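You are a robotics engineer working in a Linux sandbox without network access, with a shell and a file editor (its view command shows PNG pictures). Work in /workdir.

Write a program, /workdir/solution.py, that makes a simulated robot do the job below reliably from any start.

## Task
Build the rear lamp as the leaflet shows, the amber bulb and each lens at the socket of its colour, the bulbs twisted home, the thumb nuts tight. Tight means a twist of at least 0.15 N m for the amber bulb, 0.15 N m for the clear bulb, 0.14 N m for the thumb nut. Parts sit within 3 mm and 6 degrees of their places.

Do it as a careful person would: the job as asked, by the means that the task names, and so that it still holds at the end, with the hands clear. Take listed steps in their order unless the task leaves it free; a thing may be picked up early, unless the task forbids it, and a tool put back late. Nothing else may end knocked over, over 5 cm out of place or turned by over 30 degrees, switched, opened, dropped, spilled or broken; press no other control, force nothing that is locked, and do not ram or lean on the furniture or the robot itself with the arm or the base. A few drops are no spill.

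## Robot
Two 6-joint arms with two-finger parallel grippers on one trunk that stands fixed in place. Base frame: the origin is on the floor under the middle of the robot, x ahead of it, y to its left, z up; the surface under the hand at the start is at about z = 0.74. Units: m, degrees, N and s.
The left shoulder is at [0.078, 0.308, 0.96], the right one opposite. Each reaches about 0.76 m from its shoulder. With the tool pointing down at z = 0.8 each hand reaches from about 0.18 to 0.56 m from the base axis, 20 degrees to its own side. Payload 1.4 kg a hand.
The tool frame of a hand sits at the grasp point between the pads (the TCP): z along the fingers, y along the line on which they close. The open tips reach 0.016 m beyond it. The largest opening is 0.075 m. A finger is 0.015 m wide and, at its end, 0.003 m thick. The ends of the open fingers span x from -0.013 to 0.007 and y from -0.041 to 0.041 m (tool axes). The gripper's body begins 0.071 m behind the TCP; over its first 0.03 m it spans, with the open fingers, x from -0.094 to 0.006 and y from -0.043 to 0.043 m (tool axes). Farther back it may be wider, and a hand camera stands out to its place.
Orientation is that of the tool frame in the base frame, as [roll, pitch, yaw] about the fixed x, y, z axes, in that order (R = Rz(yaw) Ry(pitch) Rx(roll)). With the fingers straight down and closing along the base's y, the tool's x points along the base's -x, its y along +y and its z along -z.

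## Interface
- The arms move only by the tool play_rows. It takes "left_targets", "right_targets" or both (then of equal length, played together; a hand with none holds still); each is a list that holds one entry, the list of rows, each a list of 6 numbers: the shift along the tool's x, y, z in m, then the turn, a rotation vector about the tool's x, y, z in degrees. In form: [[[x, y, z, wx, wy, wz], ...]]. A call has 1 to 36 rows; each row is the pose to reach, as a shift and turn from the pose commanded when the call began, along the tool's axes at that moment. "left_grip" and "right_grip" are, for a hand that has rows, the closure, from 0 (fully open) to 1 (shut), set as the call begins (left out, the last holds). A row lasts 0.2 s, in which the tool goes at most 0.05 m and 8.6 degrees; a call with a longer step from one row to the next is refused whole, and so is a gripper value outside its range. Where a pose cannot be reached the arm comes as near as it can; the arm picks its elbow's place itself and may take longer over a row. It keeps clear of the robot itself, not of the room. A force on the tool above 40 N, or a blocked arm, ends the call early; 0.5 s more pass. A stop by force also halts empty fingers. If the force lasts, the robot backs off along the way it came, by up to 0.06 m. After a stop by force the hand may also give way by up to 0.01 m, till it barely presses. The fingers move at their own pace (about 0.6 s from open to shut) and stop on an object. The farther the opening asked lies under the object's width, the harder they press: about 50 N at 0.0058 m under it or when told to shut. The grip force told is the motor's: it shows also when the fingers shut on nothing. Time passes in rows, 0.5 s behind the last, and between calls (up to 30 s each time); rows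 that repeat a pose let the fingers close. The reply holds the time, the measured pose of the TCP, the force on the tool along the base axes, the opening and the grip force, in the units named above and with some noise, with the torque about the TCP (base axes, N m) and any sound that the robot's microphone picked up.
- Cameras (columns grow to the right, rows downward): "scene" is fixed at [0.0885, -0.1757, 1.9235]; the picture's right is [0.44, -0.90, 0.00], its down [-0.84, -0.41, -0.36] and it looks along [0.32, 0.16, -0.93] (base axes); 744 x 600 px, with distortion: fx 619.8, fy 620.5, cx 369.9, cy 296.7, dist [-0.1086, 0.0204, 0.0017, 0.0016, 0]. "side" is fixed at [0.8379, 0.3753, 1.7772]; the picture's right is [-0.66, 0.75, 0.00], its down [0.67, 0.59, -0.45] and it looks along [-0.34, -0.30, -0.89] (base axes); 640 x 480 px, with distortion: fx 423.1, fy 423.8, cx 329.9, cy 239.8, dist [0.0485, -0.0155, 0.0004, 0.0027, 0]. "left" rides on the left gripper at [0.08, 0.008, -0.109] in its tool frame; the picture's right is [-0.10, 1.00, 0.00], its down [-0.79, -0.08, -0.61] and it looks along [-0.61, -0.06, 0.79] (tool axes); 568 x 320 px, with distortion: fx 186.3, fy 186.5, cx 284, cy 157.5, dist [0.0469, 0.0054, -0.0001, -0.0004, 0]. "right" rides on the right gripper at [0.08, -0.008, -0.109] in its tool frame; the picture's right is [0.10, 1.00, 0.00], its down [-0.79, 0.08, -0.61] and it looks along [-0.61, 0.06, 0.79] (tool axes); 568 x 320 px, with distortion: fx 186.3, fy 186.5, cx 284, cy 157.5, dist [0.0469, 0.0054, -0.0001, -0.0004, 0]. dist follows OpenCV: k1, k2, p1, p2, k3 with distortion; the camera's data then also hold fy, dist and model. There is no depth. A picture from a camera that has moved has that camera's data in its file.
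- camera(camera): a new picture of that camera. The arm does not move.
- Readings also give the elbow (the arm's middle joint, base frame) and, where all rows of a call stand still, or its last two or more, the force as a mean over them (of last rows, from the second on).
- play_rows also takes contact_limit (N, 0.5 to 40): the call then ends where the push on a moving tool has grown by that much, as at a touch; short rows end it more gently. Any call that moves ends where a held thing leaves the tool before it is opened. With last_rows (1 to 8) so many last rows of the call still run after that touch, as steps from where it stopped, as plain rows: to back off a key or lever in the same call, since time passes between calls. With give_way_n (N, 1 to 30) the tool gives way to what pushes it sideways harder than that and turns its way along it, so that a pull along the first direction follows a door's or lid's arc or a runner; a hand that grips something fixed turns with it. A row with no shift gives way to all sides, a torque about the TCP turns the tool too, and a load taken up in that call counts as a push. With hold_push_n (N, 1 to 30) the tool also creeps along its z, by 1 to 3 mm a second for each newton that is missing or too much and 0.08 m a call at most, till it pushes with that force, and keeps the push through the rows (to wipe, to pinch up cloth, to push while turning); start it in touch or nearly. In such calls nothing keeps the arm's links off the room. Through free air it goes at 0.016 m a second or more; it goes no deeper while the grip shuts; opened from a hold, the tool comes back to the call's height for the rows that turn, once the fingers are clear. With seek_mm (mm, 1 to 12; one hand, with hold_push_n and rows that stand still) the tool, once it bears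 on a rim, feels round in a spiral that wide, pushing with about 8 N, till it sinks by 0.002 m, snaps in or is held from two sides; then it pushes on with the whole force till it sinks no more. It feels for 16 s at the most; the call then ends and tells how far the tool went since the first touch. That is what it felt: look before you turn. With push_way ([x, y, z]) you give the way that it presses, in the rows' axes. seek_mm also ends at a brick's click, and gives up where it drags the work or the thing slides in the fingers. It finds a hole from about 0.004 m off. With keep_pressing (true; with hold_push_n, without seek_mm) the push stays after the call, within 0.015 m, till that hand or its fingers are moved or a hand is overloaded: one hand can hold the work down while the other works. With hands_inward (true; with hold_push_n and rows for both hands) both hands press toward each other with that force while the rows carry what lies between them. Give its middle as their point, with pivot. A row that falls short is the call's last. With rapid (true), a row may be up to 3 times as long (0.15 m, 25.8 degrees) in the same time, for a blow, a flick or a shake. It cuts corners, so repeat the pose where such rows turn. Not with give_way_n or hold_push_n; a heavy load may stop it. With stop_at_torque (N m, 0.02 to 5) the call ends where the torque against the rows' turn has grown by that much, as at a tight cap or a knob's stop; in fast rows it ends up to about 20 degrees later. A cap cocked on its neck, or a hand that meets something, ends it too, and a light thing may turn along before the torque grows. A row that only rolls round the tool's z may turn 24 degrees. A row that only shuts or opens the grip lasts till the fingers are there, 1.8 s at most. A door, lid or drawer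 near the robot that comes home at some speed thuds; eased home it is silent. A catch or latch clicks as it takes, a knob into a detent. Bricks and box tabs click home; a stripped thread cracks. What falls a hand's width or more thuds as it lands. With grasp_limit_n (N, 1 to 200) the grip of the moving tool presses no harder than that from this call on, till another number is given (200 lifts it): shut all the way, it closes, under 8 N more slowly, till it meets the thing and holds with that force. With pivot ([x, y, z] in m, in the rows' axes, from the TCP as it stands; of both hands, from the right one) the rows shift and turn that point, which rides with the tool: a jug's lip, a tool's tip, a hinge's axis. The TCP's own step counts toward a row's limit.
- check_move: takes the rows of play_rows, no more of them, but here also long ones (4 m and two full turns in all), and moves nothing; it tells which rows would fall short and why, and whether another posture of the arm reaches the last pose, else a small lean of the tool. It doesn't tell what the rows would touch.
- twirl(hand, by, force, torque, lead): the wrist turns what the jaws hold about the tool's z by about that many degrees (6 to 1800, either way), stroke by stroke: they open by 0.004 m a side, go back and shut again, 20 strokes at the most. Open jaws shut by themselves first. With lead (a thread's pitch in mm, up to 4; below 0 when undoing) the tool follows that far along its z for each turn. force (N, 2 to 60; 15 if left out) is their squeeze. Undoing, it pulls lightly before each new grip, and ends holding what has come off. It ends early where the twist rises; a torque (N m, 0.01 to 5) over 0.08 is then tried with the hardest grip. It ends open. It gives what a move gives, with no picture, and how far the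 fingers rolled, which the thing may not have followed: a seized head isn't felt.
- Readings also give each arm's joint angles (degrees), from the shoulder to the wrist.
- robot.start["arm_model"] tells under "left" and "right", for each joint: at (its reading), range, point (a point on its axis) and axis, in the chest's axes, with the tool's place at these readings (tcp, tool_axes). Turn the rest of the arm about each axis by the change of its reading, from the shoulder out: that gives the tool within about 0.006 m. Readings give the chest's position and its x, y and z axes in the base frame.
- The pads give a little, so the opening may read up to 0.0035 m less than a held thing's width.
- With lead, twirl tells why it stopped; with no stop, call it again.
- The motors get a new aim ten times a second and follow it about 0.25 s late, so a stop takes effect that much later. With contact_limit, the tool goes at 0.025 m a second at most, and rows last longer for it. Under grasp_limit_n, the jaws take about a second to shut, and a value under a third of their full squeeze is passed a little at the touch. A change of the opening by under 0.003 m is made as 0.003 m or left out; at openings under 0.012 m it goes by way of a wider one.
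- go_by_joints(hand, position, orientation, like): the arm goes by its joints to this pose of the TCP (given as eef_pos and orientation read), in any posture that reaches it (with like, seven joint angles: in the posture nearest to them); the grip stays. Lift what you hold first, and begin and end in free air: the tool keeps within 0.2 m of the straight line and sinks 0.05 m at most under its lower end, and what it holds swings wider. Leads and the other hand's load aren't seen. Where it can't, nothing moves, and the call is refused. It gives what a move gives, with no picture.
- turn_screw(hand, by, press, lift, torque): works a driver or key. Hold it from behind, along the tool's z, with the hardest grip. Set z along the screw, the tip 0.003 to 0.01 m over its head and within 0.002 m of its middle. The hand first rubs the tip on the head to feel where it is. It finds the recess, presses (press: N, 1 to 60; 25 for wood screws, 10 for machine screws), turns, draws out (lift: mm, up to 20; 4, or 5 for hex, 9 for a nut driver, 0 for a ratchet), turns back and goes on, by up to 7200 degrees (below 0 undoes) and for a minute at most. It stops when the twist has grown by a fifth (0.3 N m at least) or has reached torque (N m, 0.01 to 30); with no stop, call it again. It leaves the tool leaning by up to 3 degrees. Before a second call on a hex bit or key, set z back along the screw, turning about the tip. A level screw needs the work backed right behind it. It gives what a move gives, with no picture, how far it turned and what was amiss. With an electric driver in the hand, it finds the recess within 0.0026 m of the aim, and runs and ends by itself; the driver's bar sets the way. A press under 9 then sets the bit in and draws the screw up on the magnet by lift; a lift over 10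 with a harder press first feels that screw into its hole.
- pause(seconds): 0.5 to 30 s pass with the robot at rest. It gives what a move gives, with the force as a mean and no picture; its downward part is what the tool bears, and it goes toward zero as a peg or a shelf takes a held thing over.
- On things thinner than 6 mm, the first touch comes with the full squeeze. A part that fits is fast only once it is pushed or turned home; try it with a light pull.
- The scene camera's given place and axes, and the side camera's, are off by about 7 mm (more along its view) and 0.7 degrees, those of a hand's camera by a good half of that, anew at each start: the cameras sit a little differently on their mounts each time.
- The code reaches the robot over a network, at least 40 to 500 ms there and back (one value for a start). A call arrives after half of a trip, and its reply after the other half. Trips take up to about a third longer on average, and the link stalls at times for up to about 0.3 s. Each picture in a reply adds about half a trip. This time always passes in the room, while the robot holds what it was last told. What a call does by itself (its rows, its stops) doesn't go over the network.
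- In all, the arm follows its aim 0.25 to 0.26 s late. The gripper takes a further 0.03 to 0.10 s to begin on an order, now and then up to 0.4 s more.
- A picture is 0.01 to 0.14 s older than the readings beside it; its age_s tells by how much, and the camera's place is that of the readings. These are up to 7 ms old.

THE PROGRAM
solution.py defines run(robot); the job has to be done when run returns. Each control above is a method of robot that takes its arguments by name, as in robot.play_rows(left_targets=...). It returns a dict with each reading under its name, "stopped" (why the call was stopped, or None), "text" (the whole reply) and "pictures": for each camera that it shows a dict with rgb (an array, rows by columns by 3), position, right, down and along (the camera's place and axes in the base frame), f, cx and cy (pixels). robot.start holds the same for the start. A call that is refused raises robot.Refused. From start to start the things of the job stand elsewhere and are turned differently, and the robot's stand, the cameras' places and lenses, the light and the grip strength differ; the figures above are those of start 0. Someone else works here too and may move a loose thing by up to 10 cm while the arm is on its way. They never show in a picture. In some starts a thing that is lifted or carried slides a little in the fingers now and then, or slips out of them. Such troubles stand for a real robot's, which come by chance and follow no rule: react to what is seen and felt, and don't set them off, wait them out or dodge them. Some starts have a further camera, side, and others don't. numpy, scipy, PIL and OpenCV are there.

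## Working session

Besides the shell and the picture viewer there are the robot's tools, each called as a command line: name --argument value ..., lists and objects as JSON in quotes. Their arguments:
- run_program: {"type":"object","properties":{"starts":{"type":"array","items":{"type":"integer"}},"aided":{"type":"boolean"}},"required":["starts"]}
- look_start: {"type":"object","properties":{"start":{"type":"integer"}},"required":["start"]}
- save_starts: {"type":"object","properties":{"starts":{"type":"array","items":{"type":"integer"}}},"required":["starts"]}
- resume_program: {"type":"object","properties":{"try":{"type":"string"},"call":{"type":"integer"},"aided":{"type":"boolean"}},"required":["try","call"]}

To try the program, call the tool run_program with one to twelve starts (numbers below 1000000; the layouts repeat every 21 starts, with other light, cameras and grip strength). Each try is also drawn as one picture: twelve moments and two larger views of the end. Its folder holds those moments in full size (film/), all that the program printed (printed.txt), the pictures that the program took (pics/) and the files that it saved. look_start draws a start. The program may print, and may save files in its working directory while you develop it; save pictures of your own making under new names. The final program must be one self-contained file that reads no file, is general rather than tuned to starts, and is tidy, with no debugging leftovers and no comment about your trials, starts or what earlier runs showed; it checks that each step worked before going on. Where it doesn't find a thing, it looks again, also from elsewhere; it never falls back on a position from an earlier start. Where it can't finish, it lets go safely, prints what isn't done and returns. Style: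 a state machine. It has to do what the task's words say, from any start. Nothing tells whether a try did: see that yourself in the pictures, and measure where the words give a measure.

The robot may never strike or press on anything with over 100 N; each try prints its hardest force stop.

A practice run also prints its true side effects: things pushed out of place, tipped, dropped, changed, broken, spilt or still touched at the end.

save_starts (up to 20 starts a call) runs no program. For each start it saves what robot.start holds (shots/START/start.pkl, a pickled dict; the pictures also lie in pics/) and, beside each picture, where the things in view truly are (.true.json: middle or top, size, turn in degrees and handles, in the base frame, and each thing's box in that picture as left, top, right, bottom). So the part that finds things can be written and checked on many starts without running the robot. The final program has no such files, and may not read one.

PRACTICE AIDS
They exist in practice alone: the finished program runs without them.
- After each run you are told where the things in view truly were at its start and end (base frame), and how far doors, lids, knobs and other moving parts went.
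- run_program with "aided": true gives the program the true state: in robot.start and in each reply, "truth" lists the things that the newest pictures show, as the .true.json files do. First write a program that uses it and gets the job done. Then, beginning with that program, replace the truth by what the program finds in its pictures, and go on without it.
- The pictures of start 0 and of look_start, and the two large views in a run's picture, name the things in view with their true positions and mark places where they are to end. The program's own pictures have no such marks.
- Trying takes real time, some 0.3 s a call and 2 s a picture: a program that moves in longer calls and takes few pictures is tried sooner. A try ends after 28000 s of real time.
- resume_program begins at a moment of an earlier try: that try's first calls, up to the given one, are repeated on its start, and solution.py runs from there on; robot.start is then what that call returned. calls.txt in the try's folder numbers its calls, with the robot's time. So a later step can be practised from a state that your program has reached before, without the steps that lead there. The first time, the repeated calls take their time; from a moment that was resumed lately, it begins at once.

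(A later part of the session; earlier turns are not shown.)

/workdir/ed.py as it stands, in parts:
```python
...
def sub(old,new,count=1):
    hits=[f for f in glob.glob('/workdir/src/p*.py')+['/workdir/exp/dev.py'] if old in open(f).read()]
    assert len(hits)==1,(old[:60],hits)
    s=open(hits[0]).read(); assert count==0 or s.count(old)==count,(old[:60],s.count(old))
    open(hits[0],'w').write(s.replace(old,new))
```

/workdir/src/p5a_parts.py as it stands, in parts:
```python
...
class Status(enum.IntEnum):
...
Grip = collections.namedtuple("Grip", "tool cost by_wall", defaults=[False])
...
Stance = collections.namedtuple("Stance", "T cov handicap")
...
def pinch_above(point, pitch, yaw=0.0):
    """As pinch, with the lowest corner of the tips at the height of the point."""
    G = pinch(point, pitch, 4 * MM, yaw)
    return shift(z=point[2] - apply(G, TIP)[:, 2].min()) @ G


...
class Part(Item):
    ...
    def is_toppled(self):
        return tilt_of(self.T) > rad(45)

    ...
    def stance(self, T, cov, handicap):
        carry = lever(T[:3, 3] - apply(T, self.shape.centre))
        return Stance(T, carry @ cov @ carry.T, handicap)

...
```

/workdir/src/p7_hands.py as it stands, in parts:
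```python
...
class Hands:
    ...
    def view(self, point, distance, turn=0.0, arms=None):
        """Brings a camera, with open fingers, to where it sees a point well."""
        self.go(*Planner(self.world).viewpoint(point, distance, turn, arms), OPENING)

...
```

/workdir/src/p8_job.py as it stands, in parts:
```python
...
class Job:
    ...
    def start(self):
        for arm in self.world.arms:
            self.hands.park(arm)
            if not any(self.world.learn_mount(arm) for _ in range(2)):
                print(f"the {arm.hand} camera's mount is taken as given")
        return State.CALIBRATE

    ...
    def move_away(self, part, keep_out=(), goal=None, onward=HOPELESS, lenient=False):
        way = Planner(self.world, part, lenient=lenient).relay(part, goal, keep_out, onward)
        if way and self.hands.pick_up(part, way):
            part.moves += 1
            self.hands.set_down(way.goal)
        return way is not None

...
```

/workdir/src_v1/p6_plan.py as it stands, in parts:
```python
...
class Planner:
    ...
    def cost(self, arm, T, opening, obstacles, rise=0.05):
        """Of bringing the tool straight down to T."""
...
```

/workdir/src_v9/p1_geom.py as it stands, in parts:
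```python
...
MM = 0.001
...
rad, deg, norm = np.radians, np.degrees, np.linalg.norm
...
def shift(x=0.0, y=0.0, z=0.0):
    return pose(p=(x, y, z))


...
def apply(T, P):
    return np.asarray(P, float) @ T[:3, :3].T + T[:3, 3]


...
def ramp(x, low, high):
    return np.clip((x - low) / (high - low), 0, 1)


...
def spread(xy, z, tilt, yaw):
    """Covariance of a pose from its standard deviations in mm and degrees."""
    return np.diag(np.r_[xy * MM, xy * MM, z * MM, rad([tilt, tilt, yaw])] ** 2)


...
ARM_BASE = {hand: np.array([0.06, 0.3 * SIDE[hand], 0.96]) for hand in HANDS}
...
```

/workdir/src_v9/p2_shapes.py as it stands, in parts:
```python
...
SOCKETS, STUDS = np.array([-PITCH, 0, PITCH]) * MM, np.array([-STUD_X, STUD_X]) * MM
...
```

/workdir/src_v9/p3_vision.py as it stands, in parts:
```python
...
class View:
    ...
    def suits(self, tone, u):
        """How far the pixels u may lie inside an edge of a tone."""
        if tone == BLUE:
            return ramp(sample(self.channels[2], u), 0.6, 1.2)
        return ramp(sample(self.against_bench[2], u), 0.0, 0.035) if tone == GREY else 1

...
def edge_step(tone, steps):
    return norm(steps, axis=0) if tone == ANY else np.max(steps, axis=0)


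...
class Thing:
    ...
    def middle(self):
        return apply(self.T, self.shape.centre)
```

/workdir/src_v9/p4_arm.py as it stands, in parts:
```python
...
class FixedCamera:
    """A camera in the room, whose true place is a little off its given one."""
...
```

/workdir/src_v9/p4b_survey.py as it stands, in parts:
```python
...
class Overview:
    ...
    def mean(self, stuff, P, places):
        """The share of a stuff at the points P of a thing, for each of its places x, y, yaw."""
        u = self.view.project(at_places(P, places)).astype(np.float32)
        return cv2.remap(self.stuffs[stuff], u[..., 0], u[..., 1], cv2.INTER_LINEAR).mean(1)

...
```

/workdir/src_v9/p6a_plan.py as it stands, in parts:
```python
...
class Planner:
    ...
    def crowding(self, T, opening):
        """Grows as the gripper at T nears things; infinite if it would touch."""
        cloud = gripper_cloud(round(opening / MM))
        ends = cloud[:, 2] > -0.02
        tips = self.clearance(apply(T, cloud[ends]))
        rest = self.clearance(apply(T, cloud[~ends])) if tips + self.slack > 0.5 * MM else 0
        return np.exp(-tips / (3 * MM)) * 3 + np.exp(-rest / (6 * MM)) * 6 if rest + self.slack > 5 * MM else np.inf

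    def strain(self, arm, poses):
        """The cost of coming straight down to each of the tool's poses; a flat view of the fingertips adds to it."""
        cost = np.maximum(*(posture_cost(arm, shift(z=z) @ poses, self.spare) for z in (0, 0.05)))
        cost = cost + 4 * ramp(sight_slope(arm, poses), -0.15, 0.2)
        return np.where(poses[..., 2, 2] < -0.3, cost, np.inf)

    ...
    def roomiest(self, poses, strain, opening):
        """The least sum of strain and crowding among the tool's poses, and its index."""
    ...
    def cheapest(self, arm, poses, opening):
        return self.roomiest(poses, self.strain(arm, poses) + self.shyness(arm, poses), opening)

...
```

```bash
cd /workdir && cat > tidy.py <<'EOF'
from ed import sub
sub('''            found.append(np.c_[apply(A, E[:, :3]), E[:, 3:6] @ R, E[:, 6:9] @ R, E[:, 9], np.full(len(E), 0.4 if i else 1)])
''','''            weights = np.full(len(E), 0.4 if i else 1)
            found.append(np.c_[apply(A, E[:, :3]), E[:, 3:6] @ R, E[:, 6:9] @ R, E[:, 9], weights])
''')
sub('''        fall[:, rows] = np.clip(edge_step(kind, steps), -0.3, 4) * view.suits(kind, u[:, rows] - normal[rows] * (1 + step))
''','''        inside = u[:, rows] - normal[rows] * (1 + step)
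        fall[:, rows] = np.clip(edge_step(kind, steps), -0.3, 4) * view.suits(kind, inside)
''')
sub('''                found += [Stance(seat, self.in_seat, 0.0), self.stance(shift(z=0.01) @ seat, spread(4, 7, lean, 1), 0.1)]
''','''                found += [Stance(seat, self.in_seat, 0.0),
                          self.stance(shift(z=0.01) @ seat, spread(4, 7, lean, 1), 0.1)]
''')
sub('''    usual_grips = [Grip(pinch_above((5 * MM * ramp(p, 38, 60), 0, 21.5 * MM), p), (p / 30) ** 2) for p in range(-45, 61, 5)]
''','''    usual_grips = [Grip(pinch_above((5 * MM * ramp(p, 38, 60), 0, 21.5 * MM), p), (p / 30) ** 2)
                   for p in range(-45, 61, 5)]
''')
sub('''        self.cameras = [FixedCamera(robot, name, belief) for name in ("scene", "side") if name in robot.start["pictures"]]
''','''        self.cameras = [FixedCamera(robot, name, belief)
                        for name in ("scene", "side") if name in robot.start["pictures"]]
''')
sub('''        places = STUDS if isinstance(part, Nut) else [sockets["red"], sockets["clear"]] if isinstance(part, Bulb) else SOCKETS
''','''        places = {Nut: STUDS, Bulb: (sockets["red"], sockets["clear"])}.get(type(part), SOCKETS)
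''')
sub('''        """Takes a part that is found in a free seat, or near enough to be rubbed in, as seated, unless that was in vain."""
''','''        """Takes a part as seated that is found in a free seat or near enough to be rubbed in, unless that failed."""
''')
sub('''            self.cost[hold], self.spin[hold] = self.planner.roomiest(self.poses[hold[1]], self.strain[hold], self.opening)
''','''            found = self.planner.roomiest(self.poses[hold[1]], self.strain[hold], self.opening)
            self.cost[hold], self.spin[hold] = found
''')
sub('''        found = [(grip.cost + planner.cheapest(arm, plate.T @ plate.spins @ grip.tool, plate.opening)[0], arm, grip.tool)
''','''        poses = plate.T @ plate.spins
        found = [(grip.cost + planner.cheapest(arm, poses @ grip.tool, plate.opening)[0], arm, grip.tool)
''')
sub('''                costs = (cost + self.PULL_COST + self.CLEARING_COST * (hit.sum(1) - blockers.sum()) + 2 * norm(pulls, axis=1)
                         + 2 * ramp(reach, 0.58, 0.67) + 15 * np.maximum(push, 0) + 2 * ramp(room, 0.022, 0).mean(1))
''','''                costs = (cost + self.PULL_COST + self.CLEARING_COST * (hit.sum(1) - blockers.sum())
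                         + 2 * norm(pulls, axis=1) + 2 * ramp(reach, 0.58, 0.67) + 15 * np.maximum(push, 0)
                         + 2 * ramp(room, 0.022, 0).mean(1))
''')
sub('''        """A lens that is held on edge by its flange swivels upright in a light grip, as that edge drags on the bench."""
''','''        """A lens held on edge by its flange swivels upright in a light grip, as that edge drags on the bench."""
''')
sub('''            options.append((cost + max(planner.crowding(T, 0.02) for T in poses) if cost < 9 else np.inf, arm, pitch, yaw))
''','''            cost += max(planner.crowding(T, 0.02) for T in poses) if cost < 9 else np.inf
            options.append((cost, arm, pitch, yaw))
''')
sub('''            seen = sorted((t for t in long if t.status > Status.LOST), key=lambda t: norm(t.middle() - ARM_BASE[arm.hand]))
''','''            seen = [t for t in long if t.status > Status.LOST]
            seen.sort(key=lambda t: norm(t.middle() - ARM_BASE[arm.hand]))
''')
sub('''            if min((hold[0] for hold in holds), default=np.inf) > 7.5 + plate.moves and plate.moves < 6 and not plate.fallen:
''','''            cheapest = min((hold[0] for hold in holds), default=np.inf)
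            if cheapest > 7.5 + plate.moves and plate.moves < 6 and not plate.fallen:
''')
sub('''                    or any(self.move_away(part, lenient=lenient) for part in loose if part.is_toppled() and part.moves < 6)):
''','''                    or any(self.move_away(part, lenient=lenient)
                           for part in loose if part.is_toppled() and part.moves < 6)):
''')
EOF
python3 tidy.py; awk 'length>120{print FILENAME":"FNR": "$0}' src/p*.py; grep -n "^class .*(Nut\|^class .*(Bulb\|^class Bulb\|^class Nut" src/*.py; grep -n "inside\b" src/p3_vision.py; grep -n "weights\b" src/p3_vision.py; python3 build.py exp/dev.py; cat exp/dev.py | head -80
```

```text
src/p5a_parts.py:264:class Bulb(Part):
src/p5a_parts.py:327:class Nut(Part):
40:        inside = (C[:, 2] > 0.02) & (u >= border).all(1) & (u < (self.width - border, self.height - border)).all(1)
41:        i = np.where(inside[:, None], u + 0.5, 0).astype(int)
42:        return inside & (self.blind[i[:, 1], i[:, 0]] == 0)
66:        """How far the pixels u may lie inside an edge of a tone."""
145:            inside = shape.distance(apply(inv(A), P[i, None] + t[..., None] * sight[i, None])) < -0.3 * MM
146:            out[i] = (inside & (t < norm(eye - P[i], axis=1)[:, None])).any(1)
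171:        inside = u[:, rows] - normal[rows] * (1 + step)
172:        fall[:, rows] = np.clip(edge_step(kind, steps), -0.3, 4) * view.suits(kind, inside)
97:            weights = np.full(len(E), 0.4 if i else 1)
98:            found.append(np.c_[apply(A, E[:, :3]), E[:, 3:6] @ R, E[:, 6:9] @ R, E[:, 9], weights])
2922 lines
import pickle,sys,types,time,os,traceback
np.set_printoptions(precision=1,suppress=True,linewidth=250)
LOG=open('log.txt','w')
def say(*a): print(*a,file=LOG,flush=True)
sys.modules['sol']=types.ModuleType('sol')
for _k,_v in list(globals().items()):
    if isinstance(_v,type) and _v.__module__ in(__name__,'builtins','__main__') and _k[0]!='_':
        try: _v.__module__='sol'; setattr(sys.modules['sol'],_k,_v)
        except TypeError: pass
class Counting:
    def __init__(s,robot,n=0): s.r,s.n,s.start,s.Refused,s.truth,s.t,s.last=robot,n,robot.start,robot.Refused,[],0,None
    def __getattr__(s,k):
        if k.startswith('_'): raise AttributeError(k)
        f=getattr(s.r,k)
        def g(**kw):
            s.n+=1; r=f(**kw); s.t=r.get('time_s',s.t); s.last=r
            if k=='camera': s.truth=r.get('truth') or []
            elif JOB[0] and JOB[0].hands.arm:
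                h=JOB[0].hands.arm.hand; fr=sys._getframe(1); names=[]
                while fr and len(names)<9: names.append(fr.f_code.co_name); fr=fr.f_back
                PEND.append((s.n,h,[x for x in names if x not in('g','play','follow')][:2]))
            for l in r['text'].split('\n'):
                if 'sound' in l or 'heard' in l or 'out of reach' in l: say('  !!',s.n,l[:160])
            return r
        return g
RB=[None]; JOB=[None]; PEND=[]; TR=open('trace.txt','w')
TN={'housing':'lamp housing','seal':'blue seal','bezel':'chrome bezel','reflector':'reflector bowl'}
def true_of(t):
    c=[u for u in RB[0].truth if u['name']==TN.get(t.name,t.name)]
    return min(c,key=lambda u:norm(u['centre']-t.middle())) if c else None
def terr(t):
    u=true_of(t)
    if not u: return ''
    c=np.array(u['centre'])
    if t.name=='housing': y=rad(u['yaw']); c=c+.007*np.array([np.sin(y),-np.cos(y),0]); c[2]=t.middle()[2]
    return f"e{np.round((t.middle()-c)*1e3).astype(int).tolist()}".replace(' ','')+(f"t{u['tilt']:.0f}/{deg(tilt_of(t.T)):.0f}" if u['tilt'] or tilt_of(t.T)>.03 else '')
def overlay(view,sets,k=2):
    im=cv2.resize((255*(view.rgb[...,::-1]/255.)**0.75).astype(np.uint8),None,fx=k,fy=k,interpolation=cv2.INTER_CUBIC)
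    for pts,col in sets:
        for u in pts: cv2.circle(im,tuple(np.round((u+0.5)*k-0.5).astype(int)),0,col,-1)
    return im
SEEN=[]
def flush():
    if not SEEN: return
    view=SEEN[0][0]; best={}
    for v,t,s,st,at,took in SEEN: best.setdefault(t,[]).append((s,st,at,took))
    o=[]; marks=[]
    for t,l in best.items():
        k=next((e for e in l if e[3]),None); e=k or max(l,key=lambda e:e[0].fit)
        o.append(f"{t.name.replace('reflector','refl').replace('thumb ','')}{'' if k else '?'} {l[0][0].fit:.2f}"+(f">{e[0].fit:.2f}" if e is not l[0] else f"~{max(x[0].fit for x in l[1:]):.2f}" if len(l)>1 else '')+f"/{e[0].length:.0f}{terr(t)}"); marks.append((e[2],(0,255,0) if k else (0,0,255)))
    say(f'  L{view.n}',' | '.join(o)); cv2.imwrite(f'L_{view.n}.jpg',overlay(view,marks),[1,92]); SEEN.clear()
def wrap_(cls,name,after=None,before=None):
    f=getattr(cls,name)
    def g(self,*a,**k):
        if before: before(self,*a,**k)
        r=f(self,*a,**k)
        if after: after(r,self,*a,**k)
        return r
    setattr(cls,name,g)
def _pic(v,W,eye):
    v.n=RB[0].n
wrap_(World,'picture',_pic,lambda *a:flush())
wrap_(World,'sight',lambda s,W,a,v,t,st=None:SEEN.append([v,t,s,st,Contour(v,t.features(),s.T,[p for u in W.things(t) for p in u.placed()]).at,False]))
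def _took(r,W,eye,v,t,s):
    for e in SEEN:
        if e[2] is s: e[5]=True
wrap_(World,'take_in',_took)
wrap_(Arm,'play',None,lambda *a,**k:flush())
def _rd(r,a,reply):
    if PEND and JOB[0]:
        n,h,names=PEND.pop(); PEND.clear(); H=JOB[0].world.housing
        print(n,h[0],*names,'tcp',(a.T[:3,3]-(0,0,BENCH))*1e3,'inH',apply(inv(H.T),(a.held.T if a.held else a.T)[:3,3])*1e3,'lag',deg(a.aim-a.q) if 0 else '','w',round(a.width*1e3,1),a.squeeze,a.force,round(a.moment[2],2),file=TR,flush=True)
wrap_(Arm,'read',_rd)
wrap_(World,'survey',lambda r,W,eye:say('  survey',getattr(eye,'name',None) or eye.hand,np.array(W.edges)*1e3,' | '.join(f"{t.name} {'LOST' if t.status==0 else terr(t)}" for t in W.items if t.status<2)))
def _chk(s,W,a,v,t,st=None):
    if sys._getframe(2).f_code.co_name=='check': say(f"  {'astray' if st else 'seated'} {s.fit:.2f} d{t.distance_to(s.T)*1e3:.1f} {(inv(t.T)@s.T)[:3,3]*1e3} t{deg(tilt_of(inv(t.T)@s.T)):.0f}")
_s=World.sight
def _sight(W,a,v,t,st=None):
    s=_s(W,a,v,t,st)
    if sys._getframe(1).f_code.co_name=='check': say(f"  {'astray' if st else 'seated'} {s.fit:.2f} d{t.distance_to(s.T)*1e3:.1f} {(inv(t.T)@s.T)[:3,3]*1e3} t{deg(tilt_of(inv(t.T)@s.T)):.0f}")
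```

run_program --starts '[105,106,108,109,111,112,115,122,124,120,141,116]' --aided true

```text
start 105: the program ran to its end; ended at 1472 s after 782 calls; force stops 0; side effects: none; picture: runs/087_start105/film.png
truly, at the start (base frame, m): lamp housing middle [0.462, -0.117, 0.764], turned 173.0 degrees; reflector bowl middle [0.479, 0.098, 0.756], turned -64.0 degrees; amber lens middle [0.442, -0.479, 0.759], turned 168.0 degrees; reflector bowl middle [0.584, 0.096, 0.756], turned 13.0 degrees; red lens middle [0.444, -0.245, 0.759], turned 2.0 degrees; reflector bowl middle [0.579, -0.001, 0.756], turned -159.0 degrees; clear lens middle [0.427, -0.356, 0.759], turned -78.0 degrees; blue seal middle [0.65, 0.306, 0.758], turned -89.0 degrees; chrome bezel middle [0.584, -0.371, 0.76], turned -100.0 degrees; amber bulb middle [0.326, 0.207, 0.751], turned 19.0 degrees; clear bulb middle [0.314, 0.299, 0.751], turned 114.0 degrees; clear bulb middle [0.319, 0.421, 0.751], turned 124.0 degrees; thumb nut middle [0.36, -0.216, 0.747], turned -160.0 degrees; thumb nut middle [0.349, -0.401, 0.747], turned 122.0 degrees; bulb block middle [0.383, 0.276, 0.748], turned -90.0 degrees; reflector block middle [0.478, 0.306, 0.747], turned -90.0 degrees
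truly, at the end (base frame, m): lamp housing middle [0.413, -0.032, 0.764], turned 122.0 degrees; reflector bowl middle [0.379, 0.035, 0.764], turned -73.0 degrees; amber lens middle [0.459, -0.091, 0.791], turned -140.0 degrees; reflector bowl middle [0.458, -0.091, 0.764], turned -15.0 degrees; red lens middle [0.42, -0.028, 0.791], turned 35.0 degrees; reflector bowl middle [0.419, -0.028, 0.764], turned -158.0 degrees; clear lens middle [0.38, 0.035, 0.791], turned 3.0 degrees; blue seal middle [0.419, -0.028, 0.771], turned -58.0 degrees; chrome bezel middle [0.419, -0.028, 0.779], turned -58.0 degrees; amber bulb middle [0.458, -0.091, 0.777], turned 157.0 degrees; clear bulb middle [0.379, 0.034, 0.777], turned 105.0 degrees; thumb nut middle [0.346, 0.089, 0.789], turned 116.0 degrees; thumb nut middle [0.492, -0.146, 0.789], turned 145.0 degrees
The lamp is built.
setbacks 0

start 106: the program ran to its end; ended at 1724 s after 901 calls; force stops 0; side effects: none; picture: runs/087_start106/film.png
truly, at the start (base frame, m): lamp housing middle [0.604, -0.005, 0.764], turned -4.0 degrees; reflector bowl middle [0.571, 0.281, 0.764], turned 6.0 degrees; amber lens middle [0.536, -0.471, 0.759], turned -112.0 degrees; reflector bowl middle [0.686, 0.49, 0.756], turned -129.0 degrees; red lens middle [0.455, -0.118, 0.759], turned -96.0 degrees; reflector bowl middle [0.514, 0.11, 0.756], turned 148.0 degrees; clear lens middle [0.52, -0.354, 0.759], turned 77.0 degrees; blue seal middle [0.738, 0.273, 0.758], turned -112.0 degrees; chrome bezel middle [0.691, -0.392, 0.76], turned -90.0 degrees; amber bulb middle [0.495, 0.29, 0.769], turned -94.0 degrees; clear bulb middle [0.392, 0.132, 0.75], turned -118.0 degrees; clear bulb middle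 [0.456, 0.421, 0.751], turned -103.0 degrees; thumb nut middle [0.536, -0.2, 0.747], turned 121.0 degrees; thumb nut middle [0.437, -0.186, 0.747], turned -7.0 degrees; bulb block middle [0.495, 0.29, 0.748], turned -94.0 degrees; reflector block middle [0.59, 0.307, 0.747], turned -90.0 degrees
truly, at the end (base frame, m): lamp housing middle [0.43, -0.057, 0.764], turned 94.0 degrees; reflector bowl middle [0.438, -0.056, 0.764], turned -43.0 degrees; amber lens middle [0.444, -0.13, 0.791], turned -50.0 degrees; reflector bowl middle [0.444, -0.131, 0.764], turned 162.0 degrees; red lens middle [0.438, -0.056, 0.791], turned 11.0 degrees; reflector bowl middle [0.432, 0.017, 0.764], turned 143.0 degrees; clear lens middle [0.433, 0.018, 0.791], turned 121.0 degrees; blue seal middle [0.437, -0.056, 0.771], turned -85.0 degrees; chrome bezel middle [0.438, -0.057, 0.779], turned -86.0 degrees; amber bulb middle [0.443, -0.131, 0.777], turned 109.0 degrees; clear bulb middle [0.432, 0.017, 0.777], turned 139.0 degrees; clear bulb middle [0.437, -0.057, 0.777], turned -43.0 degrees; thumb nut middle [0.448, -0.194, 0.789], turned -121.0 degrees; thumb nut middle [0.427, 0.081, 0.789], turned -115.0 degrees
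The lamp is built.
setbacks 4

start 108: the program ran to its end; ended at 1642 s after 841 calls; force stops 0; side effects: none; picture: runs/087_start108/film.png
truly, at the start (base frame, m): lamp housing middle [0.402, -0.055, 0.764], turned 13.0 degrees; reflector bowl middle [0.329, 0.404, 0.756], turned -174.0 degrees; amber lens middle [0.387, -0.555, 0.759], turned -40.0 degrees; reflector bowl middle [0.463, 0.108, 0.756], turned 65.0 degrees; red lens middle [0.454, -0.258, 0.759], turned -87.0 degrees; reflector bowl middle [0.444, 0.3, 0.764], turned -142.0 degrees; clear lens middle [0.438, -0.425, 0.759], turned -81.0 degrees; blue seal middle [0.573, 0.302, 0.758], turned -93.0 degrees; chrome bezel middle [0.555, -0.369, 0.76], turned -93.0 degrees; amber bulb middle [0.271, 0.223, 0.751], turned 36.0 degrees; clear bulb middle [0.331, 0.055, 0.751], turned -77.0 degrees; clear bulb middle [0.333, 0.284, 0.769], turned -90.0 degrees; thumb nut middle [0.435, -0.164, 0.747], turned -153.0 degrees; thumb nut middle [0.325, -0.22, 0.747], turned 174.0 degrees; bulb block middle [0.333, 0.226, 0.748], turned -90.0 degrees; reflector block middle [0.444, 0.3, 0.747], turned -85.0 degrees
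truly, at the end (base frame, m): lamp housing middle [0.376, -0.069, 0.764], turned 42.0 degrees; reflector bowl middle [0.436, -0.025, 0.764], turned 117.0 degrees; amber lens middle [0.326, -0.123, 0.791], turned 21.0 degrees; reflector bowl middle [0.381, -0.074, 0.764], turned 57.0 degrees; red lens middle [0.381, -0.075, 0.791], turned -65.0 degrees; reflector bowl middle [0.326, -0.123, 0.764], turned 170.0 degrees; clear lens middle [0.436, -0.025, 0.791], turned 10.0 degrees; blue seal middle [0.381, -0.074, 0.771], turned -138.0 degrees; chrome bezel middle [0.381, -0.074, 0.779], turned -139.0 degrees; clear bulb middle [0.436, -0.025, 0.777], turned 132.0 degrees; thumb nut middle [0.278, -0.166, 0.789], turned -164.0 degrees; thumb nut middle [0.484, 0.018, 0.789], turned 78.0 degrees
The lamp is built.
setbacks 1

start 109: the program ran to its end; ended at 1719 s after 844 calls; force stops 0; side effects: none; picture: runs/087_start109/film.png
truly, at the start (base frame, m): lamp housing middle [0.577, -0.109, 0.764], turned -81.0 degrees; reflector bowl middle [0.483, 0.349, 0.756], turned 95.0 degrees; amber lens middle [0.542, -0.589, 0.759], turned 104.0 degrees; reflector bowl middle [0.569, 0.345, 0.756], turned -165.0 degrees; red lens middle [0.49, -0.341, 0.759], turned -173.0 degrees; reflector bowl middle [0.439, -0.111, 0.756], turned -40.0 degrees; clear lens middle [0.562, -0.475, 0.759], turned -85.0 degrees; blue seal middle [0.674, 0.225, 0.758], turned -88.0 degrees; chrome bezel middle [0.711, -0.487, 0.76], turned -107.0 degrees; amber bulb middle [0.424, 0.104, 0.751], turned -74.0 degrees; clear bulb middle [0.426, 0.007, 0.751], turned 123.0 degrees; clear bulb middle [0.443, 0.185, 0.751], turned 15.0 degrees; thumb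 nut middle [0.424, -0.297, 0.747], turned -116.0 degrees; thumb nut middle [0.43, -0.447, 0.747], turned -42.0 degrees; bulb block middle [0.483, 0.176, 0.748], turned -90.0 degrees; reflector block middle [0.578, 0.206, 0.747], turned -90.0 degrees
truly, at the end (base frame, m): lamp housing middle [0.463, -0.127, 0.764], turned -83.0 degrees; reflector bowl middle [0.447, -0.054, 0.764], turned 41.0 degrees; amber lens middle [0.447, -0.055, 0.791], turned 150.0 degrees; reflector bowl middle [0.456, -0.128, 0.764], turned 122.0 degrees; red lens middle [0.457, -0.128, 0.791], turned -136.0 degrees; reflector bowl middle [0.465, -0.202, 0.764], turned -56.0 degrees; clear lens middle [0.465, -0.202, 0.791], turned -49.0 degrees; blue seal middle [0.455, -0.128, 0.771], turned -83.0 degrees; chrome bezel middle [0.456, -0.128, 0.779], turned -83.0 degrees; amber bulb middle [0.447, -0.055, 0.777], turned 102.0 degrees; clear bulb middle [0.456, -0.128, 0.777], turned -179.0 degrees; clear bulb middle [0.465, -0.202, 0.777], turned 161.0 degrees; thumb nut middle [0.439, 0.009, 0.789], turned -100.0 degrees; thumb nut middle [0.472, -0.265, 0.789], turned -55.0 degrees
The lamp is built.
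setbacks 0

start 111: the program ran to its end; ended at 1565 s after 817 calls; force stops 0; side effects: none; picture: runs/087_start111/film.png
truly, at the start (base frame, m): lamp housing middle [0.631, -0.013, 0.764], turned -75.0 degrees; reflector bowl middle [0.551, 0.389, 0.764], turned -147.0 degrees; amber lens middle [0.416, -0.455, 0.759], turned -106.0 degrees; reflector bowl middle [0.452, 0.473, 0.756], turned -121.0 degrees; red lens middle [0.472, -0.202, 0.759], turned -94.0 degrees; reflector bowl middle [0.498, -0.079, 0.756], turned -81.0 degrees; clear lens middle [0.526, -0.382, 0.759], turned -85.0 degrees; blue seal middle [0.692, 0.356, 0.758], turned -78.0 degrees; chrome bezel middle [0.644, -0.377, 0.76], turned -88.0 degrees; amber bulb middle [0.483, 0.248, 0.751], turned -14.0 degrees; clear bulb middle [0.379, 0.124, 0.751], turned -98.0 degrees; clear bulb middle [0.433, 0.334, 0.769], turned -90.0 degrees; thumb nut middle [0.4, -0.268, 0.747], turned 23.0 degrees; thumb nut middle [0.437, -0.334, 0.747], turned -150.0 degrees; bulb block middle [0.433, 0.276, 0.748], turned -90.0 degrees; reflector block middle [0.546, 0.34, 0.747], turned -92.0 degrees
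truly, at the end (base frame, m): lamp housing middle [0.461, 0.005, 0.764], turned -103.0 degrees; reflector bowl middle [0.455, 0.007, 0.764], turned 149.0 degrees; amber lens middle [0.472, 0.078, 0.791], turned -52.0 degrees; reflector bowl middle [0.472, 0.078, 0.764], turned 168.0 degrees; red lens middle [0.455, 0.006, 0.791], turned -50.0 degrees; reflector bowl middle [0.438, -0.065, 0.764], turned -82.0 degrees; clear lens middle [0.438, -0.066, 0.791], turned -29.0 degrees; blue seal middle [0.455, 0.006, 0.771], turned -104.0 degrees; chrome bezel middle [0.454, 0.006, 0.779], turned -104.0 degrees; amber bulb middle [0.471, 0.078, 0.777], turned -18.0 degrees; clear bulb middle [0.437, -0.066, 0.777], turned 104.0 degrees; clear bulb middle [0.454, 0.006, 0.777], turned 136.0 degrees; thumb nut middle [0.422, -0.128, 0.789], turned 23.0 degrees; thumb nut middle [0.486, 0.14, 0.789], turned -115.0 degrees
The lamp is built.
setbacks 1

start 112: the program ran to its end; ended at 1628 s after 806 calls; force stops 0; side effects: none; picture: runs/087_start112/film.png
truly, at the start (base frame, m): lamp housing middle [0.479, 0.079, 0.764], turned 126.0 degrees; reflector bowl middle [0.567, 0.587, 0.756], turned -68.0 degrees; amber lens middle [0.626, -0.423, 0.759], turned 86.0 degrees; reflector bowl middle [0.582, 0.36, 0.764], turned -109.0 degrees; red lens middle [0.564, -0.144, 0.759], turned -156.0 degrees; reflector bowl middle [0.448, 0.555, 0.756], turned 31.0 degrees; clear lens middle [0.54, -0.28, 0.759], turned -122.0 degrees; blue seal middle [0.707, 0.415, 0.758], turned -95.0 degrees; chrome bezel middle [0.688, -0.196, 0.76], turned -88.0 degrees; amber bulb middle [0.41, 0.362, 0.751], turned 33.0 degrees; clear bulb middle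 [0.416, 0.277, 0.751], turned 179.0 degrees; clear bulb middle [0.407, 0.466, 0.751], turned 144.0 degrees; thumb nut middle [0.44, -0.129, 0.747], turned 30.0 degrees; thumb nut middle [0.421, -0.191, 0.747], turned -100.0 degrees; bulb block middle [0.483, 0.376, 0.748], turned -90.0 degrees; reflector block middle [0.563, 0.388, 0.747], turned -81.0 degrees
truly, at the end (base frame, m): lamp housing middle [0.437, 0.076, 0.764], turned 76.0 degrees; reflector bowl middle [0.425, 0.003, 0.764], turned -149.0 degrees; amber lens middle [0.426, 0.003, 0.791], turned 113.0 degrees; reflector bowl middle [0.444, 0.075, 0.764], turned -149.0 degrees; red lens middle [0.444, 0.074, 0.791], turned -130.0 degrees; reflector bowl middle [0.462, 0.146, 0.764], turned -21.0 degrees; clear lens middle [0.462, 0.146, 0.791], turned -75.0 degrees; blue seal middle [0.443, 0.074, 0.771], turned -104.0 degrees; chrome bezel middle [0.445, 0.075, 0.779], turned -104.0 degrees; amber bulb middle [0.426, 0.003, 0.777], turned 103.0 degrees; clear bulb middle [0.462, 0.146, 0.777], turned -29.0 degrees; clear bulb middle [0.444, 0.075, 0.777], turned -30.0 degrees; thumb nut middle [0.477, 0.209, 0.789], turned 34.0 degrees; thumb nut middle [0.41, -0.059, 0.789], turned -102.0 degrees
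The lamp is built.
setbacks 0

start 115: the program ran to its end; ended at 1661 s after 828 calls; force stops 0; side effects: none; picture: runs/087_start115/film.png
truly, at the start (base frame, m): lamp housing middle [0.582, -0.115, 0.764], turned -102.0 degrees; reflector bowl middle [0.477, 0.173, 0.764], turned 1.0 degrees; amber lens middle [0.394, -0.452, 0.759], turned -86.0 degrees; reflector bowl middle [0.475, 0.405, 0.756], turned -147.0 degrees; red lens middle [0.472, -0.343, 0.759], turned -86.0 degrees; reflector bowl middle [0.353, -0.174, 0.756], turned -147.0 degrees; clear lens middle [0.478, -0.441, 0.759], turned -90.0 degrees; blue seal middle [0.605, 0.237, 0.758], turned -103.0 degrees; chrome bezel middle [0.573, -0.462, 0.76], turned -91.0 degrees; amber bulb middle [0.318, 0.113, 0.751], turned -141.0 degrees; clear bulb middle [0.431, -0.107, 0.751], turned -78.0 degrees; clear bulb middle [0.335, 0.195, 0.751], turned -95.0 degrees; thumb nut middle [0.441, -0.202, 0.747], turned -151.0 degrees; thumb nut middle [0.359, -0.519, 0.747], turned -124.0 degrees; bulb block middle [0.383, 0.176, 0.748], turned -90.0 degrees; reflector block middle [0.475, 0.21, 0.747], turned -92.0 degrees
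truly, at the end (base frame, m): lamp housing middle [0.436, -0.067, 0.764], turned -57.0 degrees; reflector bowl middle [0.471, -0.133, 0.764], turned -26.0 degrees; amber lens middle [0.391, -0.009, 0.791], turned 36.0 degrees; reflector bowl middle [0.39, -0.01, 0.764], turned 125.0 degrees; red lens middle [0.43, -0.071, 0.791], turned -113.0 degrees; reflector bowl middle [0.43, -0.071, 0.764], turned -114.0 degrees; clear lens middle [0.471, -0.133, 0.791], turned -18.0 degrees; blue seal middle [0.43, -0.071, 0.771], turned -57.0 degrees; chrome bezel middle [0.43, -0.071, 0.779], turned -57.0 degrees; amber bulb middle [0.39, -0.009, 0.777], turned 116.0 degrees; clear bulb middle [0.471, -0.133, 0.777], turned 18.0 degrees; thumb nut middle [0.506, -0.186, 0.789], turned 171.0 degrees; thumb nut middle [0.354, 0.044, 0.789], turned -51.0 degrees
The lamp is built.
setbacks 1

start 122: the program ran to its end; ended at 1550 s after 782 calls; force stops 0; side effects: none; picture: runs/087_start122/film.png
truly, at the start (base frame, m): lamp housing middle [0.493, -0.068, 0.764], turned 30.0 degrees; reflector bowl middle [0.401, 0.444, 0.756], turned 170.0 degrees; amber lens middle [0.401, -0.543, 0.759], turned -75.0 degrees; reflector bowl middle [0.616, 0.109, 0.756], turned 37.0 degrees; red lens middle [0.44, -0.243, 0.759], turned -78.0 degrees; reflector bowl middle [0.477, 0.267, 0.764], turned -121.0 degrees; clear lens middle [0.405, -0.407, 0.759], turned 69.0 degrees; blue seal middle [0.595, 0.324, 0.758], turned -84.0 degrees; chrome bezel middle [0.591, -0.367, 0.76], turned -99.0 degrees; amber bulb middle [0.326, 0.217, 0.751], turned -80.0 degrees; clear bulb middle [0.538, 0.09, 0.751], turned -53.0 degrees; clear bulb middle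 [0.34, 0.329, 0.751], turned 98.0 degrees; thumb nut middle [0.363, -0.269, 0.747], turned 169.0 degrees; thumb nut middle [0.319, -0.266, 0.747], turned -57.0 degrees; bulb block middle [0.383, 0.276, 0.748], turned -90.0 degrees; reflector block middle [0.494, 0.322, 0.747], turned -91.0 degrees
truly, at the end (base frame, m): lamp housing middle [0.359, -0.036, 0.764], turned 74.0 degrees; reflector bowl middle [0.386, 0.033, 0.764], turned 99.0 degrees; amber lens middle [0.345, -0.108, 0.791], turned 18.0 degrees; reflector bowl middle [0.345, -0.109, 0.764], turned 3.0 degrees; red lens middle [0.365, -0.038, 0.791], turned -65.0 degrees; clear lens middle [0.386, 0.033, 0.791], turned 89.0 degrees; blue seal middle [0.366, -0.038, 0.771], turned -106.0 degrees; chrome bezel middle [0.366, -0.038, 0.779], turned -107.0 degrees; clear bulb middle [0.366, -0.038, 0.777], turned 39.0 degrees; clear bulb middle [0.387, 0.033, 0.777], turned -1.0 degrees; thumb nut middle [0.404, 0.094, 0.789], turned -156.0 degrees; thumb nut middle [0.327, -0.171, 0.789], turned -66.0 degrees
The lamp is built.
setbacks 1

start 124: the program ran to its end; ended at 1669 s after 882 calls; force stops 0; side effects: none; picture: runs/087_start124/film.png
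truly, at the start (base frame, m): lamp housing middle [0.692, 0.0, 0.764], turned -91.0 degrees; reflector bowl middle [0.478, 0.437, 0.756], turned 155.0 degrees; amber lens middle [0.548, -0.528, 0.759], turned 31.0 degrees; reflector bowl middle [0.593, 0.26, 0.764], turned -118.0 degrees; red lens middle [0.562, -0.236, 0.759], turned -61.0 degrees; reflector bowl middle [0.48, -0.011, 0.756], turned -21.0 degrees; clear lens middle [0.562, -0.364, 0.759], turned -25.0 degrees; blue seal middle [0.712, 0.371, 0.758], turned -85.0 degrees; chrome bezel middle [0.696, -0.381, 0.76], turned -91.0 degrees; amber bulb middle [0.447, 0.085, 0.751], turned -75.0 degrees; clear bulb middle [0.603, 0.161, 0.751], turned 28.0 degrees; clear bulb middle [0.431, 0.363, 0.751], turned -39.0 degrees; thumb nut middle [0.481, -0.169, 0.747], turned -81.0 degrees; thumb nut middle [0.477, -0.368, 0.747], turned 11.0 degrees; bulb block middle [0.483, 0.276, 0.748], turned -90.0 degrees; reflector block middle [0.594, 0.347, 0.747], turned -91.0 degrees
truly, at the end (base frame, m): lamp housing middle [0.459, -0.116, 0.764], turned -94.0 degrees; reflector bowl middle [0.458, -0.041, 0.764], turned 82.0 degrees; amber lens middle [0.458, -0.041, 0.791], turned 79.0 degrees; reflector bowl middle [0.452, -0.115, 0.764], turned -154.0 degrees; red lens middle [0.452, -0.115, 0.791], turned -58.0 degrees; reflector bowl middle [0.446, -0.189, 0.764], turned -25.0 degrees; clear lens middle [0.446, -0.188, 0.791], turned 10.0 degrees; blue seal middle [0.452, -0.115, 0.771], turned -94.0 degrees; chrome bezel middle [0.453, -0.115, 0.779], turned -94.0 degrees; amber bulb middle [0.457, -0.041, 0.777], turned 39.0 degrees; clear bulb middle [0.446, -0.189, 0.777], turned 161.0 degrees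; clear bulb middle [0.452, -0.115, 0.777], turned 91.0 degrees; thumb nut middle [0.442, -0.253, 0.789], turned -157.0 degrees; thumb nut middle [0.462, 0.023, 0.789], turned 47.0 degrees
The lamp is built.
setbacks 0

start 120: the program ran to its end; ended at 1532 s after 802 calls; force stops 0; side effects: none; picture: runs/087_start120/film.png
truly, at the start (base frame, m): lamp housing middle [0.463, 0.107, 0.764], turned 117.0 degrees; reflector bowl middle [0.513, 0.578, 0.76], turned -85.0 degrees; amber lens middle [0.484, -0.357, 0.759], turned -118.0 degrees; reflector bowl middle [0.486, 0.442, 0.76], turned -107.0 degrees; red lens middle [0.478, -0.131, 0.759], turned -121.0 degrees; reflector bowl middle [0.661, 0.042, 0.756], turned -123.0 degrees; clear lens middle [0.538, -0.251, 0.759], turned 165.0 degrees; blue seal middle [0.668, 0.393, 0.758], turned -102.0 degrees; chrome bezel middle [0.671, -0.201, 0.76], turned -94.0 degrees; amber bulb middle [0.433, 0.376, 0.769], turned -90.0 degrees; clear bulb middle [0.373, 0.369, 0.751], turned -29.0 degrees; clear bulb middle [0.383, 0.451, 0.751], turned 48.0 degrees; thumb nut middle [0.396, -0.113, 0.747], turned -129.0 degrees; thumb nut middle [0.384, -0.16, 0.747], turned 89.0 degrees; bulb block middle [0.433, 0.376, 0.748], turned -90.0 degrees; reflector block middle [0.538, 0.439, 0.747], turned -95.0 degrees
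truly, at the end (base frame, m): lamp housing middle [0.417, 0.07, 0.764], turned 95.0 degrees; reflector bowl middle [0.424, 0.07, 0.764], turned -116.0 degrees; amber lens middle [0.431, -0.003, 0.791], turned -26.0 degrees; reflector bowl middle [0.418, 0.144, 0.764], turned 160.0 degrees; red lens middle [0.424, 0.071, 0.791], turned -107.0 degrees; reflector bowl middle [0.43, -0.003, 0.764], turned -159.0 degrees; clear lens middle [0.418, 0.145, 0.791], turned -149.0 degrees; blue seal middle [0.424, 0.07, 0.771], turned -85.0 degrees; chrome bezel middle [0.424, 0.071, 0.779], turned -85.0 degrees; amber bulb middle [0.43, -0.003, 0.777], turned 125.0 degrees; clear bulb middle [0.418, 0.145, 0.777], turned -10.0 degrees; clear bulb middle [0.424, 0.071, 0.777], turned 91.0 degrees; thumb nut middle [0.413, 0.209, 0.789], turned 71.0 degrees; thumb nut middle [0.435, -0.067, 0.789], turned 65.0 degrees
The lamp is built.
setbacks 1

start 141: the program ran to its end; ended at 1767 s after 817 calls; force stops 0; side effects: none; picture: runs/087_start141/film.png
truly, at the start (base frame, m): lamp housing middle [0.463, 0.107, 0.764], turned 117.0 degrees; reflector bowl middle [0.513, 0.578, 0.76], turned -85.0 degrees; amber lens middle [0.484, -0.357, 0.759], turned -118.0 degrees; reflector bowl middle [0.486, 0.442, 0.76], turned -107.0 degrees; red lens middle [0.478, -0.131, 0.759], turned -121.0 degrees; reflector bowl middle [0.661, 0.042, 0.756], turned -123.0 degrees; clear lens middle [0.538, -0.251, 0.759], turned 165.0 degrees; blue seal middle [0.668, 0.393, 0.758], turned -102.0 degrees; chrome bezel middle [0.671, -0.201, 0.76], turned -94.0 degrees; amber bulb middle [0.433, 0.376, 0.769], turned -90.0 degrees; clear bulb middle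 [0.373, 0.369, 0.751], turned -29.0 degrees; clear bulb middle [0.383, 0.451, 0.751], turned 48.0 degrees; thumb nut middle [0.396, -0.113, 0.747], turned -129.0 degrees; thumb nut middle [0.384, -0.16, 0.747], turned 89.0 degrees; bulb block middle [0.433, 0.376, 0.748], turned -90.0 degrees; reflector block middle [0.538, 0.439, 0.747], turned -95.0 degrees
truly, at the end (base frame, m): lamp housing middle [0.415, 0.071, 0.764], turned 96.0 degrees; reflector bowl middle [0.423, 0.072, 0.764], turned -112.0 degrees; amber lens middle [0.43, -0.001, 0.791], turned -37.0 degrees; reflector bowl middle [0.415, 0.145, 0.764], turned 160.0 degrees; red lens middle [0.423, 0.072, 0.791], turned -116.0 degrees; reflector bowl middle [0.43, -0.002, 0.764], turned -164.0 degrees; clear lens middle [0.415, 0.145, 0.791], turned -137.0 degrees; blue seal middle [0.422, 0.072, 0.771], turned -84.0 degrees; chrome bezel middle [0.423, 0.072, 0.779], turned -84.0 degrees; amber bulb middle [0.43, -0.002, 0.777], turned 136.0 degrees; clear bulb middle [0.415, 0.145, 0.777], turned -10.0 degrees; clear bulb middle [0.422, 0.071, 0.777], turned 101.0 degrees; thumb nut middle [0.408, 0.209, 0.789], turned 69.0 degrees; thumb nut middle [0.436, -0.066, 0.789], turned 76.0 degrees
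The lamp is built.
setbacks 1

start 116: the program ran to its end; ended at 1827 s after 867 calls; force stops 0; side effects: none; picture: runs/087_start116/film.png
truly, at the start (base frame, m): lamp housing middle [0.585, 0.055, 0.764], turned 9.0 degrees; reflector bowl middle [0.549, 0.421, 0.76], turned -104.0 degrees; amber lens middle [0.57, -0.362, 0.759], turned -87.0 degrees; reflector bowl middle [0.578, 0.302, 0.764], turned 99.0 degrees; red lens middle [0.525, -0.108, 0.759], turned 121.0 degrees; reflector bowl middle [0.509, 0.603, 0.756], turned 109.0 degrees; clear lens middle [0.557, -0.264, 0.759], turned 93.0 degrees; blue seal middle [0.698, 0.437, 0.758], turned -93.0 degrees; chrome bezel middle [0.673, -0.275, 0.76], turned -91.0 degrees; amber bulb middle [0.406, 0.312, 0.751], turned 64.0 degrees; clear bulb middle [0.533, 0.177, 0.751], turned -57.0 degrees; clear bulb middle [0.416, 0.431, 0.751], turned 25.0 degrees; thumb nut middle [0.546, -0.185, 0.747], turned -3.0 degrees; thumb nut middle [0.429, -0.274, 0.747], turned 66.0 degrees; bulb block middle [0.483, 0.376, 0.748], turned -90.0 degrees; reflector block middle [0.578, 0.346, 0.747], turned -99.0 degrees
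truly, at the end (base frame, m): lamp housing middle [0.434, -0.012, 0.764], turned 84.0 degrees; reflector bowl middle [0.449, 0.06, 0.764], turned -104.0 degrees; amber lens middle [0.433, -0.087, 0.791], turned -14.0 degrees; reflector bowl middle [0.441, -0.012, 0.764], turned 65.0 degrees; red lens middle [0.441, -0.013, 0.791], turned -127.0 degrees; reflector bowl middle [0.433, -0.086, 0.764], turned 32.0 degrees; clear lens middle [0.449, 0.06, 0.791], turned 136.0 degrees; blue seal middle [0.441, -0.012, 0.771], turned -96.0 degrees; chrome bezel middle [0.441, -0.014, 0.779], turned -97.0 degrees; amber bulb middle [0.433, -0.086, 0.777], turned 99.0 degrees; clear bulb middle [0.441, -0.013, 0.777], turned 107.0 degrees; clear bulb middle [0.45, 0.061, 0.777], turned -22.0 degrees; thumb nut middle [0.457, 0.125, 0.789], turned -11.0 degrees; thumb nut middle [0.426, -0.15, 0.789], turned 76.0 degrees
The lamp is built.
setbacks 0
```

```bash
cd /workdir && cat tr.sh && sh tr.sh 087
```

```text
for d in runs/$1_*; do echo $d; grep -E "^  \*\*|^END|!!|Traceback" $d/log.txt | cut -c1-150 | awk '{k=$0; gsub(/[0-9]+/,"",k); if(k==p){n++} else {if(n)print "     x"n+1; n=0; print}; p=k} END{if(n)print "    x"n+1}'; done
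runs/087_start105
  ** The lamp is built.
END END calls 782 t 1472.1 real 1499 cpu 108 setbacks 0
runs/087_start106
  ** fetch: there is no way to bring the clear bulb to its seat
  ** The lamp is built.
END END calls 901 t 1723.5 real 1598 cpu 135 setbacks 4
runs/087_start108
  ** fetch: the clear bulb is not where it was
  ** The lamp is built.
END END calls 841 t 1642.0 real 1624 cpu 157 setbacks 1
runs/087_start109
  ** The lamp is built.
END END calls 844 t 1718.7 real 1599 cpu 117 setbacks 0
runs/087_start111
  ** fetch: the clear bulb is not where it was
  ** The lamp is built.
END END calls 817 t 1565.2 real 1545 cpu 126 setbacks 1
runs/087_start112
  ** The lamp is built.
END END calls 806 t 1628.0 real 1538 cpu 106 setbacks 0
runs/087_start115
  ** fetch: the reflector is not where it was
  ** The lamp is built.
END END calls 828 t 1660.6 real 1573 cpu 139 setbacks 1
runs/087_start116
  ** The lamp is built.
END END calls 867 t 1826.5 real 1631 cpu 120 setbacks 0
runs/087_start120
  ** fetch: the amber lens is not where it was
  ** The lamp is built.
END END calls 802 t 1531.6 real 1506 cpu 98 setbacks 1
runs/087_start122
  ** fetch: the clear lens is not where it was
  ** The lamp is built.
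END END calls 782 t 1549.6 real 1487 cpu 119 setbacks 1
runs/087_start124
  ** The lamp is built.
END END calls 882 t 1669.3 real 1660 cpu 137 setbacks 0
runs/087_start141
  ** fetch: the clear bulb is not where it was
  ** The lamp is built.
END END calls 817 t 1766.5 real 1721 cpu 115 setbacks 1
```

```bash
cd /workdir && grep -n "no way" runs/087_start106/log.txt; n=$(grep -n "no way" runs/087_start106/log.txt | cut -d: -f1); sed -n "$((n-25)),$((n+25))p" runs/087_start106/log.txt | cut -c1-220
```

```text
192:  ** fetch: there is no way to bring the clear bulb to its seat
  L290 housing 0.59/392e[2,0,0]
  shut 23.6 50.5 z60
  torque 3 8 5 10 19 25 18 54 w 23.6 turned 94
FETCH amber bulb @302 t569
  pick amber bulb [496.9 290.6 768.7] left cost 3.4 lean 31 pitch 30 -> [ 445.9 -131.5  756.4]
  L309 seal 0.96/171e[3,0,0] | amber bulb 0.77~0.82/62e[2,0,0]
  L311 seal 0.95/151e[3,0,0] | amber bulb 0.76~0.81/63e[2,1,0]
  settled [-0.8  0.7 -0.1] 0
  shut 23.9 28.4 z49
  L316 amber bulb 0.60~0.61/43e[4,1,0]t1/3
FIT amber bulb @316 t598
  L318 housing 0.86/268e[2,0,0] | amber bulb 0.63/44e[4,-1,-1]t2/1
  unsure [1.5 0.8] z 0.8 major 126 sight -57 -0.61 tool y 35
  settled [-0.  -0.8  2.7] 0
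  L320 housing 0.82/291e[2,0,0] | amber bulb 0.78/43e[4,0,-1]t2/2
  stir [ 2.3 -3.3  8.8] [ 3.1 -4.   0.2]
  stir [ 1.8 -3.3  3.6] [-3.7  5.   1.2]
  release amber bulb off [-1.9 -0.6 -0. ] tilt 0.6 F [-2.8  4.1  3.8]
TURN amber bulb @327 t622
  turn amber bulb right 0 134 -86
  L331 housing 0.72~0.73/334e[2,0,0]
  L333 housing 0.71/303e[2,0,0]
  shut 23.9 49.7 z61
  torque 5 6 9 9 16 20 20 56 w 23.9 turned 94
FETCH clear bulb @345 t655
  ** fetch: there is no way to bring the clear bulb to its seat
RECOVER clear bulb @345 t655
SURVEY clear bulb @347 t658
INSPECT housing @347 t658
  L352 housing 0.87~0.87/453e[1,2,0]
INSPECT clear bulb @352 t662
  L357 seal 0.88/201e[3,0,0] | clear bulb? 0.13>0.30/76e[328,363,1]t77/82
  L359 seal 0.98/348e[3,0,0] | clear bulb? 0.24>0.30/79e[328,363,1]t77/82
  L361 clear bulb? 0.19>0.28/71e[328,363,1]t77/82
SURVEY clear bulb @361 t687
  survey scene [ 388. -612.  586.] leaflet  | reflector block  | bulb block  | clear bulb e[4,0,1]t77/82
INSPECT clear bulb @363 t694
  L366 housing 0.78/173e[2,2,0] | clear bulb 0.59>0.65/77e[1,0,1]t77/82
HAUL clear bulb @366 t701
FETCH clear bulb @366 t701
  pick clear bulb [392.8 132.2 751.2] left cost 3.7 lean 17 pitch 65 -> [538.   93.4 747.7]
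  L369 housing 0.86/434e[2,1,0] | clear bulb 0.61~0.70/79e[1,0,1]t77/82
  L371 housing 0.85/433e[1,1,0] | clear bulb 0.47~0.55/90e[1,1,1]t77/82
  settled [ 0.3  0.6 -0. ] 2
  shut 23.9 28.2 z22
  L378 clear bulb? 0.54>0.62/76e[3,0,2]t76/83
  L380 seal 0.97/340e[3,0,0] | clear bulb 0.70/75e[3,1,0]t75/82
  release clear bulb off [-2.4  0.   0.3] tilt 0.1 F [ 0.2 -0.2  1.9]
  L384 seal 0.97/365e[3,1,0] | clear bulb 0.69~0.71/82e[3,1,0]t81/82
FETCH clear bulb @384 t743
  pick clear bulb [541.5 114.3 751.2] left cost 3.5 lean 42 pitch 40 -> [432.6  17.8 756.5]
```

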